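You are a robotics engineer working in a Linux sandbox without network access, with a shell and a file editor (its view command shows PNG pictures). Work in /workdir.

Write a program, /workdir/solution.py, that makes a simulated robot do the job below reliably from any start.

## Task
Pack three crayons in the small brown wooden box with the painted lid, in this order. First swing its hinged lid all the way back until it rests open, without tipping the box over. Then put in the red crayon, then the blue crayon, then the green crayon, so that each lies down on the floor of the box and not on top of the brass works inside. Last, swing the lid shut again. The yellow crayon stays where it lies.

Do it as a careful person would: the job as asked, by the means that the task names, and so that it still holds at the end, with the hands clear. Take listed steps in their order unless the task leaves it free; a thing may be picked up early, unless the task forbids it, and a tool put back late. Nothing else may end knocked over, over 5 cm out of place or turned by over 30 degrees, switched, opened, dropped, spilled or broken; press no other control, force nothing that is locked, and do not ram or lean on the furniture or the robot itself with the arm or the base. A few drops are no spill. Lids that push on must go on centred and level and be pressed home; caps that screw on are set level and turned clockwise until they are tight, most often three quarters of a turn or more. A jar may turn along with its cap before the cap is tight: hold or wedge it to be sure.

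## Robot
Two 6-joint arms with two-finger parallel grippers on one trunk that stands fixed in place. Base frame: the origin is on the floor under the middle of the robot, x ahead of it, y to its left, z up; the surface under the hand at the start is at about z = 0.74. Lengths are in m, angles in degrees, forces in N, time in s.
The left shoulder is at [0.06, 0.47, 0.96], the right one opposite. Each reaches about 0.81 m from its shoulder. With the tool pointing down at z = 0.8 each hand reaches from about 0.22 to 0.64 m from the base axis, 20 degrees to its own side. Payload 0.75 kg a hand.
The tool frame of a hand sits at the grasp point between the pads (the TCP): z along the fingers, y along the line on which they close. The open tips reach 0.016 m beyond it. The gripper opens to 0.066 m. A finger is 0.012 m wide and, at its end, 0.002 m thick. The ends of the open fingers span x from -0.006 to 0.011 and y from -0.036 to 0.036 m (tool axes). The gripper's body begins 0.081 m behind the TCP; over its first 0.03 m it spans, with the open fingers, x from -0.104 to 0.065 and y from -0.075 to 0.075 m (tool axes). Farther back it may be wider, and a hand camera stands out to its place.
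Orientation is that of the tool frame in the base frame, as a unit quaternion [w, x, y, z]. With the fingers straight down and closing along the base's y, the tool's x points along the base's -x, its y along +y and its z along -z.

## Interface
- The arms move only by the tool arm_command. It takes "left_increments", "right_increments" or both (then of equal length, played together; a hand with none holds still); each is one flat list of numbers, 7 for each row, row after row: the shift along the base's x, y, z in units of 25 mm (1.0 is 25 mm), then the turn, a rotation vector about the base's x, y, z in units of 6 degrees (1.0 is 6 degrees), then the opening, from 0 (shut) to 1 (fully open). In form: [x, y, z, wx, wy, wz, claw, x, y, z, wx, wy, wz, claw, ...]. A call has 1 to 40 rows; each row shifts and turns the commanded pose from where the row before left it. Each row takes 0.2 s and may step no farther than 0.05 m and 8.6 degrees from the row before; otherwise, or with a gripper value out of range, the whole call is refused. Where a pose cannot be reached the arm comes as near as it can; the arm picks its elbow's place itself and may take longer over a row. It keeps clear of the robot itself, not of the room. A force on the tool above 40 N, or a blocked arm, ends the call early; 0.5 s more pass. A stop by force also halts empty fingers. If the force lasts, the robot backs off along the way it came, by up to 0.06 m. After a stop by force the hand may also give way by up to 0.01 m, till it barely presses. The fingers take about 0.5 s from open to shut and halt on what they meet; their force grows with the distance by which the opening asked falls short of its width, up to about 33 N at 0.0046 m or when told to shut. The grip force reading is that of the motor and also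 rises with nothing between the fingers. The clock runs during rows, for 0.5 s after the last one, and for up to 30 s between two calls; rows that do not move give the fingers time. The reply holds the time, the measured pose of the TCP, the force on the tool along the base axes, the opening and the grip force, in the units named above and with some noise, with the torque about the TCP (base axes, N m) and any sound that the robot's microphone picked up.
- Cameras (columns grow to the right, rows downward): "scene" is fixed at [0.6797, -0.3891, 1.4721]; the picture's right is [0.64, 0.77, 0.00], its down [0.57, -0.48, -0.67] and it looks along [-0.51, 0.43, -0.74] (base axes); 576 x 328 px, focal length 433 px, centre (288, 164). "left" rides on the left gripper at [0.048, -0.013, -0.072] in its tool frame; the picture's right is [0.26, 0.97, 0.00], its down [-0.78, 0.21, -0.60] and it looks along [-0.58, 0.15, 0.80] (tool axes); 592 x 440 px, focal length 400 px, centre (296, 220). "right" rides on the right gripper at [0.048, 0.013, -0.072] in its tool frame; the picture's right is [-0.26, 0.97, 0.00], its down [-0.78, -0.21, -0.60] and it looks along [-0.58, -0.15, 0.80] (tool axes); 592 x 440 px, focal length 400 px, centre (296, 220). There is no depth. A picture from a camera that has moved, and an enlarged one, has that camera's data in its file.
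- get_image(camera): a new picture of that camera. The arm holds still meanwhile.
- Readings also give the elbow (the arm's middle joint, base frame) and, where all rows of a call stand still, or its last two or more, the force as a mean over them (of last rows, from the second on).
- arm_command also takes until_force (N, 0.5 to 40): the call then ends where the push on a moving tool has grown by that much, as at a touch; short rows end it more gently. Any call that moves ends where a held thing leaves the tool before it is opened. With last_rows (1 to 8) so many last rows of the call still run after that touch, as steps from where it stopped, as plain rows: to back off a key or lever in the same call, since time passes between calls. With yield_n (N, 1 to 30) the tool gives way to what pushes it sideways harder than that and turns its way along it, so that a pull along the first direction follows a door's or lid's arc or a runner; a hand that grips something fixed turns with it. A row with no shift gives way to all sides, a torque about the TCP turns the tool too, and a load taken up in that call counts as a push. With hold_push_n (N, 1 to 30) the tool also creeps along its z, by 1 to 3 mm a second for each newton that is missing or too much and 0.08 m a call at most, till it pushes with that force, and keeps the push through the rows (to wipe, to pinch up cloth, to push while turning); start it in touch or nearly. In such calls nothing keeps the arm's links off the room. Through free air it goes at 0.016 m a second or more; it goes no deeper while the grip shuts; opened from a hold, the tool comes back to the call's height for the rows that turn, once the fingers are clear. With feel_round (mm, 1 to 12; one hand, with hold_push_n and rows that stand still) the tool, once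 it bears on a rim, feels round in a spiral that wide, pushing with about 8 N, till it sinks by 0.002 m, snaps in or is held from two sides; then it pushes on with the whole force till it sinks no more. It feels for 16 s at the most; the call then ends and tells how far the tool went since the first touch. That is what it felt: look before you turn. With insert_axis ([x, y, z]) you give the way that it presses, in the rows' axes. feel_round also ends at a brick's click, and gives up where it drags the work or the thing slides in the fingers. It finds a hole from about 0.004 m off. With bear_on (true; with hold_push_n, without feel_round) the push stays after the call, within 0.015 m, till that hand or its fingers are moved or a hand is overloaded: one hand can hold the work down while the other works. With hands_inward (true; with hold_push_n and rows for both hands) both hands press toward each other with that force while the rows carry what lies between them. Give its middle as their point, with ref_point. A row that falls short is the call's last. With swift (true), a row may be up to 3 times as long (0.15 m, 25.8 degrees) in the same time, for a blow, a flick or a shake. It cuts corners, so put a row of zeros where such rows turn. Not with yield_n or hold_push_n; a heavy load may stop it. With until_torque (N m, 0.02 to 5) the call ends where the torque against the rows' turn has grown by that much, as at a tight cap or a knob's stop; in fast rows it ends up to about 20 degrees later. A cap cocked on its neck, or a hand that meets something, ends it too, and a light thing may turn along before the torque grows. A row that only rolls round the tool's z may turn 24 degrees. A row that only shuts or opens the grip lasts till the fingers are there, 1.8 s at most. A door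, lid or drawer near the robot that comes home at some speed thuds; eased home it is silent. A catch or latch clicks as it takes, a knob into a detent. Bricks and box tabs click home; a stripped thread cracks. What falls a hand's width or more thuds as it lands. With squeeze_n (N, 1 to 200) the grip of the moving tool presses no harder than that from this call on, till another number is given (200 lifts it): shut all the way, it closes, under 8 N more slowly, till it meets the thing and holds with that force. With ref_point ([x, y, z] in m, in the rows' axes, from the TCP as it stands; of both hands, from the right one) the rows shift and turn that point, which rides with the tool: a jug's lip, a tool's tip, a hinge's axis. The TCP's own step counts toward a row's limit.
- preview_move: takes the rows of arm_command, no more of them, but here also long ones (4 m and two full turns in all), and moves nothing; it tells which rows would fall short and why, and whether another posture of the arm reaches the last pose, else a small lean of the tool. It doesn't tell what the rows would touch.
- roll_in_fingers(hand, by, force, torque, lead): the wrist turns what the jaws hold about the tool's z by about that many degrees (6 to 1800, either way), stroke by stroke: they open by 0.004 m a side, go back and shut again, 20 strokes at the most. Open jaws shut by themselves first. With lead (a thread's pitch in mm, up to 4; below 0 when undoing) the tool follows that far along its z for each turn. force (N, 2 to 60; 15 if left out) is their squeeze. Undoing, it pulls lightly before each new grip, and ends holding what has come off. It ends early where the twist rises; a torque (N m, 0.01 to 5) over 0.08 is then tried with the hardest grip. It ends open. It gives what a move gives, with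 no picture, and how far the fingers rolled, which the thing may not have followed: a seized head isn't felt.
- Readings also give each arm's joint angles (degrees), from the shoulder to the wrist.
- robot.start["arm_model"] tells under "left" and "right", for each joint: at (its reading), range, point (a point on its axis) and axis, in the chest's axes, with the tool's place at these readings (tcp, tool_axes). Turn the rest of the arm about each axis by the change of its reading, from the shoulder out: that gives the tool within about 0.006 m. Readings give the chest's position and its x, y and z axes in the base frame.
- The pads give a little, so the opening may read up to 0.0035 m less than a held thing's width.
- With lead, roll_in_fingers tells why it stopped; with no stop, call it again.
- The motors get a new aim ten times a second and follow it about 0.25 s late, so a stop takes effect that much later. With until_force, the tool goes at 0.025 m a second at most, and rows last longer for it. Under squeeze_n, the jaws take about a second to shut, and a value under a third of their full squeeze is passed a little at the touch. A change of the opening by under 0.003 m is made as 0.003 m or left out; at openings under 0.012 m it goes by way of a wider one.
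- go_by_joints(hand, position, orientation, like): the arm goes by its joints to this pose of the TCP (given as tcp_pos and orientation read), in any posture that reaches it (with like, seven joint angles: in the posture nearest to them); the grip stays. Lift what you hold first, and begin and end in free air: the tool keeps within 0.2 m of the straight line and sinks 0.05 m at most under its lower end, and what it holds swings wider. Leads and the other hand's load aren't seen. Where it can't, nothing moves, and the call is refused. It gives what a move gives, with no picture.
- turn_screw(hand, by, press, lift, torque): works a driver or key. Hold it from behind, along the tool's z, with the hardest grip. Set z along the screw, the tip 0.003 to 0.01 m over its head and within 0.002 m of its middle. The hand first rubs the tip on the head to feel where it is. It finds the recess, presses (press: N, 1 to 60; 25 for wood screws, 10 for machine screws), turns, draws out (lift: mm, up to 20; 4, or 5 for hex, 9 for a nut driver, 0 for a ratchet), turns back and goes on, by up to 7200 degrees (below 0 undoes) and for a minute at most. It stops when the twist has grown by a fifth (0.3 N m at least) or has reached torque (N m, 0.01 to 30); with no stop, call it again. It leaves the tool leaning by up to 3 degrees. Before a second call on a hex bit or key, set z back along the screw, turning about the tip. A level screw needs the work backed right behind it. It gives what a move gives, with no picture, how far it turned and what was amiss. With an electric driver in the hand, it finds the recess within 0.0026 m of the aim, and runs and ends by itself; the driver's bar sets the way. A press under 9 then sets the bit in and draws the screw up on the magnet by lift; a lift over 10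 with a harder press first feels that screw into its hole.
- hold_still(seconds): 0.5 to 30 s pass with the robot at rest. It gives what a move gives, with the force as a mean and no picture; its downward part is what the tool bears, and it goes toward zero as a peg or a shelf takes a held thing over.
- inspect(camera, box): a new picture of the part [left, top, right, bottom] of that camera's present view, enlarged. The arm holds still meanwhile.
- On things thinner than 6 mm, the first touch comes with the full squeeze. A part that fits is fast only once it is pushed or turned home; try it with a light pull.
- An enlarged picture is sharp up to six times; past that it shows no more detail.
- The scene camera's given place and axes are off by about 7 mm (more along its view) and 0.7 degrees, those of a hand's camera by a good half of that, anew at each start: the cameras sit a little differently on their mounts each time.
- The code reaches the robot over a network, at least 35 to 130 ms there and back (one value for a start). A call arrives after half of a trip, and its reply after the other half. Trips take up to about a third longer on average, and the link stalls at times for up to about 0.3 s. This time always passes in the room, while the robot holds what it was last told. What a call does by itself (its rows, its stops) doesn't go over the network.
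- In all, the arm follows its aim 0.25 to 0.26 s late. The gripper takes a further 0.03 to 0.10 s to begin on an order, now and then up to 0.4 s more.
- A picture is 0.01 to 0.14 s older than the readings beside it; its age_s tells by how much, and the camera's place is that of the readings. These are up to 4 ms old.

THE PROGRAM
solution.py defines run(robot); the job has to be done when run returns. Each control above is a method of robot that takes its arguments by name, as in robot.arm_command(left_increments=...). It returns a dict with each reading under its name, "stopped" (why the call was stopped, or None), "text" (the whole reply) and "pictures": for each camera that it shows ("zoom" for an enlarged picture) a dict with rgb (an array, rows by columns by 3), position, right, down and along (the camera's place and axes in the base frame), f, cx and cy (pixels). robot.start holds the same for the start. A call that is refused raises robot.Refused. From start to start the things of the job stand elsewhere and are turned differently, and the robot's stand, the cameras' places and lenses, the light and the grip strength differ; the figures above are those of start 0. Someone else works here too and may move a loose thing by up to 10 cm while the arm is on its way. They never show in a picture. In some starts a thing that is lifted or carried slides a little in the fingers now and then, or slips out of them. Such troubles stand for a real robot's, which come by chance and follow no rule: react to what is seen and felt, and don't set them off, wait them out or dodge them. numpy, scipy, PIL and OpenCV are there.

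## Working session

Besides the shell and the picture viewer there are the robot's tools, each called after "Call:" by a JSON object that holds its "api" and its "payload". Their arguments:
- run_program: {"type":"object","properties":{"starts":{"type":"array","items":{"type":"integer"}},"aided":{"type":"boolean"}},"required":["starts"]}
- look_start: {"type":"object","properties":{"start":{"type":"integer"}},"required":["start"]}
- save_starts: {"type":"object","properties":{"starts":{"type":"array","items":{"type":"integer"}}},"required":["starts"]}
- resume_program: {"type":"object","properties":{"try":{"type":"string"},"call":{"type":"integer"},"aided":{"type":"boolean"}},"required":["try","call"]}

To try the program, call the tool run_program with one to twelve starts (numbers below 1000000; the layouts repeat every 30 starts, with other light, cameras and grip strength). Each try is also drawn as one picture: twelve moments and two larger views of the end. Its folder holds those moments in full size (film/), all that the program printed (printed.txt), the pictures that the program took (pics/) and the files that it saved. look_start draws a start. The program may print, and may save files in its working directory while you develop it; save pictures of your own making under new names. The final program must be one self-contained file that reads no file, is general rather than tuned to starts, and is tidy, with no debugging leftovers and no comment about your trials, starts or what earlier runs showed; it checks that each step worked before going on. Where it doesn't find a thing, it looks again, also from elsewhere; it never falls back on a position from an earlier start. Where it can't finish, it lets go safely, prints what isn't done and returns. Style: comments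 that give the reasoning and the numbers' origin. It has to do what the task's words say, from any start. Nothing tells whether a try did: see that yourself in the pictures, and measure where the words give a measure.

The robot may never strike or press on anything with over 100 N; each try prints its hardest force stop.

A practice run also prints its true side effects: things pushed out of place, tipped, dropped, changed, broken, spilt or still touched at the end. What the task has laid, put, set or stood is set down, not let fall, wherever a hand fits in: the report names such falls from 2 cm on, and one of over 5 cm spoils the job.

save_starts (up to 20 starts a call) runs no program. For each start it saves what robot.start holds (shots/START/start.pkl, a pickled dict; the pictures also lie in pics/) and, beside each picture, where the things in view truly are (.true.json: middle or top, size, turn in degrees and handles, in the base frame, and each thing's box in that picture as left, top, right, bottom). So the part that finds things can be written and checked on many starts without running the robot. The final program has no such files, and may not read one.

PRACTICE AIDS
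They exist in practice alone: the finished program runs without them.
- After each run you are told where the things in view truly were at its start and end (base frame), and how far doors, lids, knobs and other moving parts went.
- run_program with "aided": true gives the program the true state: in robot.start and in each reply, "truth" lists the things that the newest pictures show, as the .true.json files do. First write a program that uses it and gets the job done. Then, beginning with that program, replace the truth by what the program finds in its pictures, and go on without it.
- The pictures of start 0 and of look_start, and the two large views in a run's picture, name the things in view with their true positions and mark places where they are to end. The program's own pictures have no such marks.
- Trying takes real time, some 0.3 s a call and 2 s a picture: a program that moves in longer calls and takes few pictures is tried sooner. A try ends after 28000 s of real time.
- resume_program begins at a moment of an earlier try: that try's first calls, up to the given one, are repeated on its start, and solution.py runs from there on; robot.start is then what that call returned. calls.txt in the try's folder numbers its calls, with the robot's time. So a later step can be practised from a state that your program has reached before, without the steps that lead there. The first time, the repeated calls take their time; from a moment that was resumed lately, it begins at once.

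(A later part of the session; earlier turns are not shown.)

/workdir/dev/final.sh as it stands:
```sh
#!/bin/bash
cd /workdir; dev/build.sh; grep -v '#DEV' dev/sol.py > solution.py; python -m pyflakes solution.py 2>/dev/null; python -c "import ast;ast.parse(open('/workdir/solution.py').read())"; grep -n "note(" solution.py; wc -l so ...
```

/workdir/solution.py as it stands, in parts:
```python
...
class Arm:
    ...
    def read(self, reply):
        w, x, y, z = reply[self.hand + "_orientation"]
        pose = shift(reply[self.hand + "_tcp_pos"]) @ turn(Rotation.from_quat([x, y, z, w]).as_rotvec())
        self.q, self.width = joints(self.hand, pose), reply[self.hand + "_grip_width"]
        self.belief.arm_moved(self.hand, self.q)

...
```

```bash
cd /workdir; cat src/p2*.py
```

```text
# ---------------------------------------------------------------------------
# Pictures, and fitting the outlines of known shapes to them
# ---------------------------------------------------------------------------

class View:
    """A picture with its lens. `pose` is the best guess of the camera's true pose."""

    def __init__(self, picture, camera, q=None):
        self.camera, self.q, self.shades = camera, q, {}
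        self.rgb = cv2.GaussianBlur(np.asarray(picture["rgb"], np.float32), (0, 0), 0.8)
        self.size = np.array(self.rgb.shape[1::-1])
        self.f = picture["f"]
        self.centre = np.array([picture["cx"], picture["cy"]]) - 0.5
        self.stated = shift(picture["position"])
        axes = np.stack([picture[k] for k in ("right", "down", "along")], axis=1)
        self.stated[:3, :3] = Rotation.from_matrix(axes).as_matrix()
        self.pose = self.stated
        self.hidden = np.zeros(self.rgb.shape[:2], np.uint8)

    def pixels(self, local):
        return local[..., :2] / np.maximum(local[..., 2:], 0.005) * self.f + self.centre

    def project(self, points):
        return self.pixels(carry(inverse(self.pose), points))

    def rays(self, uv):
        xy = (np.asarray(uv, float) - self.centre) / self.f
        return unit(np.concatenate([xy, np.ones_like(xy[..., :1])], -1) @ self.pose[:3, :3].T)

    def at_height(self, uv, z):
        rays, eye = self.rays(uv), origin(self.pose)
        return eye + rays * (z - eye[2]) / np.minimum(rays[..., 2:], -1e-3)

    def hide(self, local, margin):
        """Mark the convex hull of these points (camera frame) as covered by the robot."""
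        hull = cv2.convexHull(np.clip(self.pixels(local), -5000, 5000).astype(np.int32))
        cv2.fillConvexPoly(self.hidden, hull, 1)
        cv2.polylines(self.hidden, [hull], True, 1, 2 * margin)

    def shows(self, uv, border=3):
        inside = ((uv >= border) & (uv <= self.size - 1 - border)).all(-1)
        col, row = np.moveaxis(np.clip(uv, 0, self.size - 1).astype(int), -1, 0)
        return inside & (self.hidden[row, col] == 0)


def sample(image, uv):
    flat = np.clip(uv, -1e4, 1e4).reshape(1, -1, 2).astype(np.float32)
    parts = [cv2.remap(image, part, None, cv2.INTER_LINEAR, borderMode=cv2.BORDER_REPLICATE)
             for part in np.array_split(flat, 1 + flat.shape[1] // 32000, axis=1)]
    return np.hstack(parts).reshape(uv.shape[:-1] + image.shape[2:])


FINGER_EDGE, WALL_EDGE, LID_EDGE, BRASS_EDGE, STEEL_EDGE, BAND_EDGE = range(6)
WAX_EDGE = {"red": 6, "green": 7, "blue": 8}


def edge_strength(view, uv, normals, kinds, offsets):
    """How well each place along each outward normal looks like that kind of edge."""
    spots = uv[:, None] + normals[:, None] * offsets[:, None]
    inner = sample(view.rgb, spots - 1.25 * normals[:, None])
    outer = sample(view.rgb, spots + 1.25 * normals[:, None])
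    # Scaled so that a step counts about the same in shade as in full light.
    step = (outer - inner) / np.sqrt((inner + outer).mean(-1, keepdims=True) + 20)
    red, green, blue = np.moveaxis(step, -1, 0)
    # A shadow keeps the ratio of green to red, so this step ignores it.
    yellower = 2.5 * (green - red * (inner + outer + 10)[..., 1] / (inner + outer + 15)[..., 0])
    purer = 12 * (inner / (inner.sum(-1, keepdims=True) + 15) - outer / (outer.sum(-1, keepdims=True) + 15))
    strength = np.choose(kinds[:, None], [
        np.maximum(red, green),                    # fingers are darker than all else
        yellower,
        np.maximum(green, 1.3 * (green - blue)),   # the lacquer is dark, or in glare less yellow
        -yellower,
        -0.5 * blue,
        -0.3 * (red + green + blue),
        *np.moveaxis(purer, -1, 0)])
    return np.maximum(strength, 0), view.shows(spots)


def fit_outline(view, outline, mean, cov, tolerance=0.3 * MM):
    """Bayesian fit of a shape's parameters to the edges in a picture.

    outline(x) samples the visible edges and returns place (the samples' places in
    the camera frame as a function of the parameters), their outward normals in the
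    picture, their kinds and their weights. The result is the new mean and covariance,
    the share of samples that met an edge, and the number of those.
    """
    rng = np.random.default_rng(0)
    identity = np.eye(len(mean))
    root = np.linalg.cholesky(cov + 1e-13 * identity)

    def linearise(z):
        place, normals, kinds, weights = outline(mean + root @ z)
        local = place(mean + root @ z)
        uv = view.pixels(local)
        slope = np.stack([((view.pixels(place(mean + root @ (z + 1e-3 * e))) - uv) * normals).sum(1)
                          for e in identity], axis=1) / 1e-3
        noise = 0.3 ** 2 + (tolerance * view.f / local[:, 2]) ** 2
        return uv, normals, kinds, slope, weights / noise

    def search(z, spread):
        """Particle search, from blurred edges to sharp ones; gives a few distinct optima."""
        uv, normals, kinds, slope, _ = linearise(z)
        if len(uv) < 12:
            return []
        sigma = spread * np.median(length(slope))
        reach = int(np.clip(4 * sigma, 6, 110))
        strength, _ = edge_strength(view, uv, normals, kinds, np.arange(-reach, reach + 1.0))
        strength = strength / (strength + 0.7)
        basis = np.linalg.svd(slope, full_matrices=False)[2][:7]
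        crowd = spread * 1.2 * rng.normal(size=(3000, len(basis))) @ basis
        blur = max(sigma / 3, 1.0)
        while True:
            bell = np.exp(-0.5 * (np.arange(-int(3 * blur), int(3 * blur) + 1) / blur) ** 2)
            wide = np.exp(ndimage.grey_dilation(np.log(strength + 0.02), structure=np.log(bell)[None]))
            index = np.clip(np.rint(crowd @ slope.T).astype(int) + reach, 0, 2 * reach)
            score = wide[np.arange(len(uv)), index].mean(1) - 0.002 * ((z + crowd) ** 2).sum(1)
            crowd = crowd[np.argsort(-score)[:60]]
            if blur <= 1.0:
                break
            blur = max(blur * 0.6, 1.0)
            seen = slope @ basis.T
            leeway = np.linalg.inv(seen.T @ seen / len(uv) / (0.6 * blur) ** 2
                                   + np.eye(len(basis)) / (0.5 * spread) ** 2)
            steps = rng.normal(size=(1440, len(basis))) @ np.linalg.cholesky(leeway).T @ basis
            crowd = np.vstack([crowd, np.repeat(crowd, 24, axis=0) + steps])
        return [z + crowd[0]]

    def polish(z):
        """Robust Gauss-Newton steps onto the nearest strong edges."""
        for width in (2.5, 1.5, 1.0, 1.0):
            uv, normals, kinds, slope, weights = linearise(z)
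            if len(uv) < 12:
                return mean, cov, 0.0, 0
            offsets = np.arange(-3 * width, 3 * width + 0.1, 0.2)
            strength, shown = edge_strength(view, uv, normals, kinds, offsets)
            peak = (strength == ndimage.maximum_filter1d(strength, 9, axis=1)) & shown
            peak[:, [0, -1]] = False
            merit = strength * peak * np.exp(-0.5 * (offsets / (1.5 * width)) ** 2)
            miss, found = offsets[merit.argmax(1)], merit.max(1) > 0.35
            step = np.zeros_like(z)
            for _ in range(4):
                w = weights * found / (1 + ((miss - slope @ step) / width) ** 2) ** 2
                information = identity + slope.T @ (slope * w[:, None])
                step = np.linalg.solve(information, slope.T @ (w * miss) - z)
            z = z + step
        met = found & (np.abs(miss - slope @ step) < 1.5)
        return mean + root @ z, root @ np.linalg.inv(information) @ root.T, met.mean(), met.sum()

    starts = search(np.zeros(len(mean)), 1.0)
    # A large first step slides the samples along their edges, so search once more from there.
    starts += [z for start in list(starts) for z in search(start, 0.5)]
    return max((polish(z) for z in starts), key=lambda fit: fit[2], default=(mean, cov, 0.0, 0))


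def outward_normals(view, local, along, outward):
    """Picture normals of edges that run `along` and face `outward` (camera frame)."""
    uv = view.pixels(local)
    tangent = unit(view.pixels(local + 1e-4 * along) - uv)
    normals = np.stack([tangent[:, 1], -tangent[:, 0]], axis=1)
    facing = ((view.pixels(local + 1e-4 * outward) - uv) * normals).sum(1)
    return normals * np.where(facing < 0, -1, 1)[:, None]


def rod_side(a, b, radius, eye, towards, spacing):
    """Samples on that silhouette line of a rod which lies on the side `towards`."""
    count = max(3, int(length(b - a) / spacing))
    side = unit(np.cross(b - a, a - eye))
    side *= 1 if side @ towards > 0 else -1
    points = a + np.outer((np.arange(count) + 0.5) / count, b - a) + radius * side
    return np.hstack([points, np.tile([*unit(b - a), *side], (count, 1))])


def cuboid_silhouette(cuboid, radius, eye, spacing):
    """Silhouette lines of a cuboid with rounded edges: rows of point, direction, outward."""
    core = grown(cuboid, -radius)
    lines = []
    for axis, i, j in itertools.product(range(3), (0, 1), (0, 1)):
        u, v = (axis + 1) % 3, (axis + 2) % 3
        ends = core.copy()
        ends[:, u], ends[:, v] = core[i, u], core[j, v]
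        out_u, out_v = 2 * i - 1, 2 * j - 1
        if ((eye[u] - cuboid[i, u]) * out_u > 0) != ((eye[v] - cuboid[j, v]) * out_v > 0):
            towards = np.eye(3)[u] * out_u + np.eye(3)[v] * out_v
            lines.append(rod_side(*ends, radius, eye, towards, spacing))
    return lines


def blocked_by(cuboid, eye, points, beyond=1.0):
    """Whether the sight lines to these points (or so much farther) pass through a cuboid."""
    low, high = ((corner - eye) / (points - eye + 1e-12) for corner in cuboid)
    enter, leave = np.minimum(low, high).max(-1), np.maximum(low, high).min(-1)
    return (enter < leave) & (enter < beyond) & (leave > 0)


def seen_inside_box(eye, lid_angle, points):
    """Whether points in the box can be seen past its rim, lid and works (all in the box frame)."""
    sight, to_lid = eye - points, inverse(lid_pose(lid_angle))
    at_rim = points + sight * (HOLLOW[1, 2] - points[..., 2:]) / sight[..., 2:]
    part = ((BARREL_AXIS - points) * sight)[..., 1:].sum(-1) / (sight[..., 1:] ** 2).sum(-1)
    at_barrel = points + sight * np.maximum(part, 0)[..., None] - BARREL_AXIS
    return (((np.abs(at_rim[..., :2]) < HOLLOW[1, :2] + MM).all(-1) | (points[..., 2] > HOLLOW[1, 2]))
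            & ((length(at_barrel[..., 1:]) > BARREL_RADIUS) | (np.abs(at_barrel[..., 0]) > BARREL_HALF))
            & ~blocked_by(WORKS, eye, points)
            & ~blocked_by(LID, carry(to_lid, eye), carry(to_lid, points))
            & ~blocked_by(TAB, carry(to_lid, eye), carry(to_lid, points)))


def box_outline(view, box_in_camera, lid_angle):
    """The box's outline for fit_outline; both arguments are functions of the parameters."""

    def outline(x):
        pose, lid = box_in_camera(x), lid_pose(lid_angle(x))
        eye = origin(inverse(pose))
        lid_eye = carry(inverse(lid), eye)
        parts = [
            (WALL_EDGE, False, cuboid_silhouette(BODY, ROUNDING["body"], eye, 4 * MM)),
            (LID_EDGE, True, cuboid_silhouette(LID, ROUNDING["lid"], lid_eye, 4 * MM)),
            (BRASS_EDGE, True, cuboid_silhouette(TAB, ROUNDING["tab"], lid_eye, 2 * MM)),
            # The comb's rear edge is broken up by its teeth.
            (STEEL_EDGE, False, [line for line in cuboid_silhouette(COMB, 0, eye, 2.5 * MM)
                                 if line[:, 1].min() < COMB[1, 1] - MM and abs(line[0, 5]) < 0.5])]
        # Errors along one line are alike, so a line counts as three samples at most.
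        rows = np.vstack([np.hstack([line, np.tile([kind, on_lid, min(0.25, 3 / len(line))],
                                                   (len(line), 1))])
                          for kind, on_lid, lines in parts for line in lines])
        kinds, on_lid = rows[:, 9].astype(int), rows[:, 10:11] > 0
        points, along, outward = (np.where(on_lid, moved, own) for own, moved in (
            (rows[:, :3], carry(lid, rows[:, :3])),
            (rows[:, 3:6], rows[:, 3:6] @ lid[:3, :3].T), (rows[:, 6:9], rows[:, 6:9] @ lid[:3, :3].T)))

        # Wood in front of wood shows no edge, so such samples need a clear view beyond as well.
        beside = points + 2.1 * MM * outward
        beside_lid = carry(inverse(lid), beside)
        wood = (kinds == WALL_EDGE) | (kinds == LID_EDGE)
        depth = np.where(wood, 9.0, 0.995)
        clear = ~(blocked_by(BODY, eye, beside, depth) | blocked_by(LID, lid_eye, beside_lid, depth)
                  | blocked_by(TAB, lid_eye, beside_lid, depth))
        works = ~wood & ~on_lid[:, 0]
        keep = np.where(works, seen_inside_box(eye, lid_angle(x), beside), clear)
        local = carry(pose, points)
        keep &= view.shows(view.pixels(local), 5) & (local[:, 2] > 0.03)
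        own, moves = rows[keep, :3], on_lid[keep]

        def place(y):
            return carry(box_in_camera(y), np.where(moves, carry(lid_pose(lid_angle(y)), own), own))

        normals = outward_normals(view, local[keep], along[keep] @ pose[:3, :3].T,
                                  outward[keep] @ pose[:3, :3].T)
        return place, normals, kinds[keep], rows[keep, 11]

    return outline


def rigid_outline(view, in_camera, edges, seen=lambda x, points: True):
    """An outline for fit_outline; edges(eye) lists the kind and the samples of each line."""

    def outline(x):
        pose = in_camera(x)
        rows = np.vstack([np.hstack([line, np.tile([kind, min(0.5, 3 / len(line))], (len(line), 1))])
                          for kind, line in edges(origin(inverse(pose)))])
        local = carry(pose, rows[:, :3])
        keep = view.shows(view.pixels(local), 4) & (local[:, 2] > 0.03) & seen(x, rows[:, :3])
        rows = rows[keep]
        normals = outward_normals(view, local[keep], rows[:, 3:6] @ pose[:3, :3].T,
                                  rows[:, 6:9] @ pose[:3, :3].T)
        return lambda y: carry(in_camera(y), rows[:, :3]), normals, rows[:, 9].astype(int), rows[:, 10]

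    return outline


def finger_edges(eye):
    """The three edges of each fully open finger that its camera sees against the room."""
    lines = np.array([[(8.4, 2.86, 14), (15.14, 17.05, -19), (0, 1000, 0)],
                      [(6.5, 0, 16), (-0.3, 0, 16), (0, 0, 1000)],
                      [(-2.5, 0.2, 14), (-15.92, 3.84, -24), (0, -1000, 0)]]) * MM
    for (a, b, outward), side in itertools.product(lines, (-1, 1)):
        a, b = ((end + FULL_OPENING / 2 * EY) * [1, side, 1] for end in (a, b))
        yield FINGER_EDGE, rod_side(a, b, 0, eye, outward * [1, side, 1], length(b - a) / 14.5)


def crayon_edges(colour, eye):
    """A crayon's flanks, its cone, the rim of its blunt end and the borders of its paper band."""
    facing, wax = unit(eye * [0, 1, 1]), WAX_EDGE[colour]
    across = np.cross(EX, facing)
    for side in (across, -across):
        for a, b in ((-CRAYON_HALF + 2 * MM, BAND[0] - 2 * MM), (BAND[1] + 3 * MM, CONE_START - 2 * MM)):
            yield wax, rod_side(a * EX, b * EX, CRAYON_RADIUS, eye, side, 2 * MM)
        yield wax, rod_side(34 * MM * EX + 4 * MM * side, 44 * MM * EX + 1.2 * MM * side,
                            0, eye, side, 2 * MM)
    arc = unit(facing + np.outer(np.linspace(-0.7, 0.7, 7), across))
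    rim = -1 if eye[0] < -CRAYON_HALF else 1
    for kind, x, way, half in ((BAND_EDGE, BAND[0], -1, 1), (BAND_EDGE, BAND[1], 1, 1),
                               (wax, -CRAYON_HALF, -1, 0.9 * rim)):
        yield kind, np.hstack([x * EX + half * CRAYON_RADIUS * arc, np.cross(EX, arc),
                               np.tile(way * EX, (len(arc), 1))])
```

```bash
cd /workdir; cat src/p3*.py; cat > /tmp/unused.py <<'E'
import ast,re,sys,collections
src=open('/workdir/solution.py').read()
t=ast.parse(src)
names=collections.Counter(re.findall(r'[A-Za-z_][A-Za-z_0-9]*',re.sub(r'#.*','',src)))
for n in ast.walk(t):
    if isinstance(n,(ast.FunctionDef,ast.ClassDef)) and names[n.name]<2: print('unused def',n.name)
for n in t.body:
    if isinstance(n,ast.Assign):
        for x in ast.walk(n):
            if isinstance(x,ast.Name) and isinstance(x.ctx,ast.Store) and names[x.id]<2: print('unused const',x.id)
for f in ast.walk(t):
    if isinstance(f,ast.FunctionDef):
        st={x.id for x in ast.walk(f) if isinstance(x,ast.Name) and isinstance(x.ctx,ast.Store)}|{a.arg for a in f.args.args}
        ld={x.id for x in ast.walk(f) if isinstance(x,ast.Name) and isinstance(x.ctx,ast.Load)}
        u=st-ld-{'_','self'}
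        if u: print(f.name,u)
print(max(map(len,src.splitlines())))
E
python /tmp/unused.py
```

```text
# ---------------------------------------------------------------------------
# Finding things by their colours
# ---------------------------------------------------------------------------

# Range of hue in degrees and least saturation. In balanced pictures the table's hue
# is 27 to 32 and that of the box 14 to 20, or down to -10 where the window glares on it.
SHADES = {"lacquer": (-30, 23.5, 0.07), "table": (24, 37, 0.2), "brass": (40, 70, 0.12),
          "red": (-22, 10, 0.42), "blue": (198, 250, 0.3), "green": (75, 165, 0.25),
          "yellow": (37, 62, 0.4), "enamel": (165, 215, 0.09)}
TAB_POINTS = lattice(block((-16, 16), (-65, -59), (78, 78)), (6, 2, 1))
MOVED_AT_MOST = np.array([0.11, 0.11, 45 * DEG])   # by the other worker, between two looks


def ramp(x, low, high):
    return np.clip((x - low) / (high - low), 0, 1)


def green_gain(rgb):
    """The gain on green that brings the table's hue to 30 degrees; None if little table shows."""
    red, green, blue = np.moveaxis(rgb[::3, ::3], -1, 0)
    hue = 60 * (green - blue) / np.maximum(red - blue, 1)
    wood = (blue < 0.7 * red) & (blue > 0.25 * red) & (red > 70) & (red < 245) & (np.abs(hue - 32) < 10)
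    return np.median((red + blue)[wood] / 2 / green[wood]) if wood.mean() > 0.08 else None


def shade_map(view, name):
    """How much each pixel has that shade, from 0 to 1; "pale" is the log of the least channel."""
    if name not in view.shades:
        hue, saturation, value = cv2.split(cv2.cvtColor(view.rgb, cv2.COLOR_RGB2HSV))
        if name == "pale":
            shade = np.log(view.rgb.min(-1) + 10)
        elif name == "white":
            shade = ramp(saturation, 0.25, 0.15) * ramp(value, 60, 100)
        else:
            low, high, least = SHADES[name]
            # Wood turns yellower in the shade, where it is also more saturated.
            hue = hue - 13 * (saturation - 0.55) - (low + high) / 2
            shade = (ramp((high - low) / 2 - np.abs((hue + 180) % 360 - 180), -2.5, 2.5)
                     * ramp(saturation, 0.7 * least, 1.3 * least) * ramp(saturation * value, 6, 16))
        view.shades[name] = shade.astype(np.float32)
    return view.shades[name]


def evidence(view, name, points, chance, counts=True):
    """Mean excess of a shade over chance at these points; unseen points say nothing."""
    uv = view.project(points)
    return ((sample(shade_map(view, name), uv) - chance) * (view.shows(uv, 1) & counts)).mean(-1)


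def halo(view, poses, name, cuboid, gap):
    """Evidence of a shade just outside a cuboid's silhouette."""
    outer = grown(cuboid, gap)
    points = lattice(outer, (5, 5, 3))
    points = points[(np.isclose(points, outer[0]) | np.isclose(points, outer[1])).sum(1) >= 2]
    eyes = carry(inverse(poses), origin(view.pose))[:, None]
    return evidence(view, name, carry(poses, points), 0.1, ~blocked_by(grown(cuboid, gap / 3), eyes, points))


def squared(views, heading):
    """The heading near this one that the long level edges in these views share."""
    offsets = [0.0]
    for view in views:
        edges = cv2.Canny(view.rgb.clip(0, 255).astype(np.uint8), 40, 100) * (1 - view.hidden)
        lines = cv2.HoughLinesP(edges, 1, 0.25 * DEG, 40, minLineLength=60, maxLineGap=3)
        for ends in () if lines is None else lines.reshape(-1, 2, 2):
            x, y, _ = np.cross(*view.rays(ends))
            offset = (np.arctan2(y, x) - heading + 45 * DEG) % (90 * DEG) - 45 * DEG
            offsets += [offset] * int(length(ends[1] - ends[0]) / 20) if abs(offset) < 12 * DEG else []
    return heading + np.median(offsets)


def machine_score(view, poses, gap):
    """How much a picture shows the machine's colours so far inside its outline, and not so far outside."""
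    head = lattice(grown(MACHINE_HEAD, -gap / 2 - 3 * MM), (3, 3, 3))
    bed = lattice(grown(MACHINE_BED, -gap / 2 - 3 * MM), (4, 8, 2))[1::2]
    white = carry(poses, np.vstack([bed[(np.abs(bed[:, :2]) > [0.05, 0.16]).any(1)],
                                    lattice(block((-25, 25), (-170, 30), (230, 230)), (2, 4, 1))]))
    return (evidence(view, "enamel", carry(poses, head), 0.3) - halo(view, poses, "enamel", MACHINE_HEAD, gap)
            + 0.5 * evidence(view, "white", white, 0.6) - evidence(view, "table", white, 0)
            + halo(view, poses, "table", MACHINE_BED, gap))


def find_machine(views):
    """The pose of the sewing machine, the one tall thing next to the work, or None.
    Its back is to the wall, so its front is turned more or less towards the robot."""
    bounds = [0.3, -0.8, -100 * DEG], [0.9, 0.8, 100 * DEG]
    place, value = optimise(lambda places: sum(machine_score(view, on_table(places), 0.02) for view in views),
                            scatter(*bounds, 6000), [0.04, 0.04, 0.3], 7, bounds, keep=40)
    place[2] = squared([view for view in views if view.camera == "scene"], place[2])
    return refine_machine(views, on_table(place)) if value > 0.55 else None


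def refine_machine(views, machine):
    """The machine's pose, shifted by up to 3 cm to fit these views."""
    def score(shifts):
        return sum(machine_score(view, shift(shifts) @ machine, gap * MM)
                   for view in views for gap in (4, 10, 20)) - 3 * length(shifts)

    bounds = block((-30, 30), (-30, 30), (0, 0))
    return shift(optimise(score, scatter(*bounds, 200), [5 * MM, 5 * MM, 0], 2, bounds, keep=8)[0]) @ machine


def box_score(view, poses, lid_angle):
    """How much a picture looks like the box in each of these poses: about 0.7 at best."""
    walls = lattice(grown(BODY, -6 * MM), (5, 4, 2))
    walls = walls[(np.abs(walls[:, :2]) > 0.8 * BODY[1, :2]).any(1)]
    plain = np.vstack([lattice(block((-72, 72), (-47, -36), (80, 80)), (6, 2, 1)),
                       lattice(block((-8, 22), (-15, 47), (80, 80)), (2, 4, 1))])
    flowers = np.array([(-60, 37, 81), (-72, 15, 81), (-60, -8, 81), (-37, 28, 81), (-50, 3, 81)]) * MM
    lids, shut = poses @ lid_pose(lid_angle), lid_angle < 20 * DEG
    wood = np.concatenate([carry(poses, walls), carry(lids, plain)], axis=1)
    around = np.array([BODY[0], LID[1]]) if shut else BODY
    marks = (-evidence(view, "lacquer", carry(lids, flowers), 0.5) if shut
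             else evidence(view, "brass", carry(poses, BARREL_AXIS + along_crayon(range(-40, 41, 20))), 0.2))
    body = (evidence(view, "lacquer", wood, 0.25) - 0.4 * evidence(view, "red", wood, 0)
            + 0.3 * evidence(view, "white", carry(lids, plain), 0)   # glare can bleach the whole lid
            - halo(view, poses, "lacquer", around, 12 * MM))
    return body + ramp(body, 0, 0.2) * (0.2 * halo(view, poses, "table", around, 12 * MM) + 0.15 * marks
                                        + 0.2 * evidence(view, "brass", carry(lids, TAB_POINTS), 0.3))


def metal_score(view, box, lid_angle):
    """How well tab, barrel and comb show just where they should; from about -1 to 2. The
    outline alone is much the same with the lid shut as with the lid gone."""
    eye, lid = carry(inverse(box), origin(view.pose)), lid_pose(lid_angle)
    lid_eye = carry(inverse(lid), eye)
    total = evidence(view, "brass", carry(box @ lid, TAB_POINTS), 0.3, ~blocked_by(LID, lid_eye, TAB_POINTS))
    for name, middle in (("brass", BARREL_AXIS + BARREL_RADIUS * EZ), ("white", [0, -30 * MM, COMB[1, 2]])):
        points = middle + MM * EZ + along_crayon(range(-40, 41, 10))
        covered = blocked_by(grown(LID, -4 * MM), lid_eye, carry(inverse(lid), points))
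        total += (evidence(view, name, carry(box, points), 0.3, seen_inside_box(eye, lid_angle, points))
                  - evidence(view, name, carry(box, points), 0, covered))
    return total


def find_box(views, lid_angle, near=None):
    """The box's most likely x, y and turn, within the arms' reach or near a place, and its score."""
    def score(places):
        return sum(box_score(view, on_table(places), lid_angle) for view in views)

    middle, half = ([0.5, 0, 0], np.array([0.3, 0.5, np.pi])) if near is None else (near, MOVED_AT_MOST)
    bounds = middle - half, middle + half
    place, _ = optimise(score, scatter(*bounds, 4000), [0.02, 0.02, 0.4], 2, bounds)
    crowd = place + scatter([-0.035, -0.035, -half[2]], [0.035, 0.035, half[2]], 3000)
    return optimise(score, crowd, [0.006, 0.006, 0.12], keep=40)


def crayon_score(view, colour, poses, seen=None):
    """How much a picture looks like a crayon in each of these poses: 1 at best, 0 if unseen."""
    wax = along_crayon([-42, -37, -13, -6, 1, 8, 15, 22, 29, 35, 40])
    band = along_crayon([-28, -25, -22])
    axis = carry(poses, np.vstack([wax, band, along_crayon([-53, -60, 52, 59])]))
    across = unit(np.cross(poses[:, :3, 0], origin(poses) - origin(view.pose)))[:, None]
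    flanks = [axis[:, 1:12:2] + side * 11 * MM * across for side in (-1, 1)]
    points = np.concatenate([axis, *flanks], axis=1)
    uv = view.project(points)
    shown = view.shows(uv, 1) & (seen(points) if seen else True)
    shade, pale = sample(shade_map(view, colour), uv), sample(shade_map(view, "pale"), uv)
    on_wax, on_band, outside = slice(0, 11), slice(11, 14), slice(14, None)
    wax_pale = (pale * shown)[:, on_wax].sum(1) / np.maximum(shown[:, on_wax].sum(1), 1)
    paper = ramp(pale[:, on_band] - wax_pale[:, None], 0.2, 1.0) * (1 - 0.5 * shade[:, on_band])
    coloured = ((shade - 0.35) * shown)[:, on_wax].mean(1)
    return (coloured + np.clip(coloured, 0, 0.5) * ((paper - 0.3) * shown[:, on_band]).mean(1)
            - 0.8 * (shade * shown)[:, outside].mean(1))


def find_crayon_on_table(view, colour):
    """The place (as for crayon_pose) and score of the best match within the arms' reach."""
    rows, columns = np.nonzero((shade_map(view, colour) > 0.5) & (view.hidden == 0))
    spots = view.at_height(np.stack([columns, rows], axis=1), TABLE_Z + CRAYON_RADIUS)
    spots = spots[distance_to(block((150, 800), (-600, 600), (0, 1000)), spots) < 0]
    if len(spots) < 8:
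        return None, 0.0
    # One seed for each 6 mm of table, so that a near blotch cannot crowd out a far crayon.
    spots = spots[np.unique(np.rint(spots / (6 * MM)), axis=0, return_index=True)[1]]
    spots = spots[::1 + len(spots) // 1200]
    seeds = np.array([[*spot, heading, 0] for spot in spots for heading in np.arange(24) * 15 * DEG])
    around = lattice(block((-40, 40), (-20, 20), (-5, -5)), (4, 2, 1))

    def score(places):
        # The cloth's flowers and leaves have the crayons' colours too, but no table around them.
        poses = crayon_pose(places)
        return crayon_score(view, colour, poses) + 0.4 * evidence(view, "table", carry(poses, around), 1)

    return optimise(score, seeds, [4 * MM, 4 * MM, 0, 7 * DEG, 0], keep=60)


def find_crayon_in_box(views, colour, lid_angle):
    """The same for a crayon lying or leaning anywhere in the box, with all poses in the box frame."""
    def seen(view):
        return lambda points: seen_inside_box(origin(view.pose), lid_angle, points)

    def score(places):
        poses = crayon_pose(places)
        sunk = np.maximum(3 * MM - distance_to_box(carry(poses, along_crayon([-38, -12, 12, 34]))), 0).max(1)
        return np.mean([crayon_score(view, colour, poses, seen(view)) for view in views], axis=0) - 40 * sunk

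    def outline(view):
        return rigid_outline(view, lambda x: inverse(view.pose) @ crayon_pose(x), lambda eye: crayon_edges(colour, eye),
                             lambda x, points: seen(view)(carry(crayon_pose(x), points)))

    def settled(place, value):
        """Colour alone leaves the height open by a centimetre. The edges in each view give the
        lines of sight to the paper band and to the cone, and the crayon is where those cross."""
        marks, cov = along_crayon([-25, 25]), np.diag(np.square([3 * MM, 3 * MM, 3 * MM, 3 * DEG, 6 * DEG]))
        for _ in range(2):
            before, merit = carry(crayon_pose(place), marks), value
            firmness, pull = np.tile(0.004 * np.eye(3), (2, 1, 1)), np.zeros((2, 3, 1))
            for view in views:
                fitted, _, share, count = fit_outline(view, outline(view), place, cov, 0.5 * MM)
                if share > 0.4 and count >= 10:
                    spots = carry(crayon_pose(fitted), marks)
                    sight = unit(spots - origin(view.pose))
                    across = np.eye(3) - sight[:, None] * sight[..., None]
                    firmness, pull = firmness + across, pull + across @ (spots - before)[..., None]
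                    merit += share / len(views)
            band, cone = before + np.linalg.solve(firmness, pull)[..., 0]
            x, y, z = cone - band
            place = np.array([*band + marks[1, 0] * unit(cone - band), np.arctan2(y, x), np.arctan2(-z, np.hypot(x, y))])
        return merit, place, value

    lying = [[*middle, np.arctan2(*inward[:2]) + way, 0] for middle, inward in SLOTS.values() for way in (0, np.pi)]
    spread = np.array([14 * MM, 7 * MM, 0, 5 * DEG, 0])
    flat = optimise(score, np.vstack([place + scatter(-spread, spread, 250) for place in lying]), spread / 2, keep=50)
    anyhow = optimise(score, scatter([-0.07, -0.05, 0.025, -np.pi, -0.8], [0.07, 0.05, 0.078, np.pi, 0.8], 20000),
                      [4 * MM, 4 * MM, 4 * MM, 8 * DEG, 8 * DEG], 7, keep=50)
    near_flat = optimise(score, np.tile(flat[0], (30, 1)), [4 * MM, 4 * MM, 8 * MM, 4 * DEG, 12 * DEG], 7)
    found = flat, near_flat, anyhow
    least = max(value for _, value in found) - 0.2
    return max((settled(place, value) for place, value in found if value > least), key=first)[1:]


def find_crayon_in_hand(view, mount, colour, held):
    """The pose (tool frame) of a crayon that was held like this and may since have slid or swivelled
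    between the pads. The camera sees a swivel only faintly, so one is searched for only
    if the paper band has shifted."""
    pivot = shift(carry(inverse(held), FINGER_END.mean(0)) * EX)
    spread = np.diag(np.square([5 * MM, 0.4 * MM, 1.5 * MM, 0.6 * DEG, 3 * DEG]))

    def pose(x):
        return held @ pivot @ crayon_pose(x * [0, 0, 1, 1, 1]) @ inverse(pivot) @ shift(x[:3] * [1, 1, 0])

    def fit(slide, swivel):
        x, _, share, _ = fit_outline(view, outline, np.array([slide * MM, 0, 0, 0, swivel * DEG]), spread, 0.2 * MM)
        return share - 0.002 * abs(swivel), x

    outline = rigid_outline(view, lambda x: inverse(mount) @ pose(x), lambda eye: crayon_edges(colour, eye))
    share, x = fit(0, 0)
    if share < 0.55 or abs(x[0]) > 1.3 * MM:
        share, x = max((fit(slide, swivel) for slide in (-15, 0, 15) for swivel in range(-40, 41, 8)), key=first)
    return pose(x) if share > 0.4 else held
121
```

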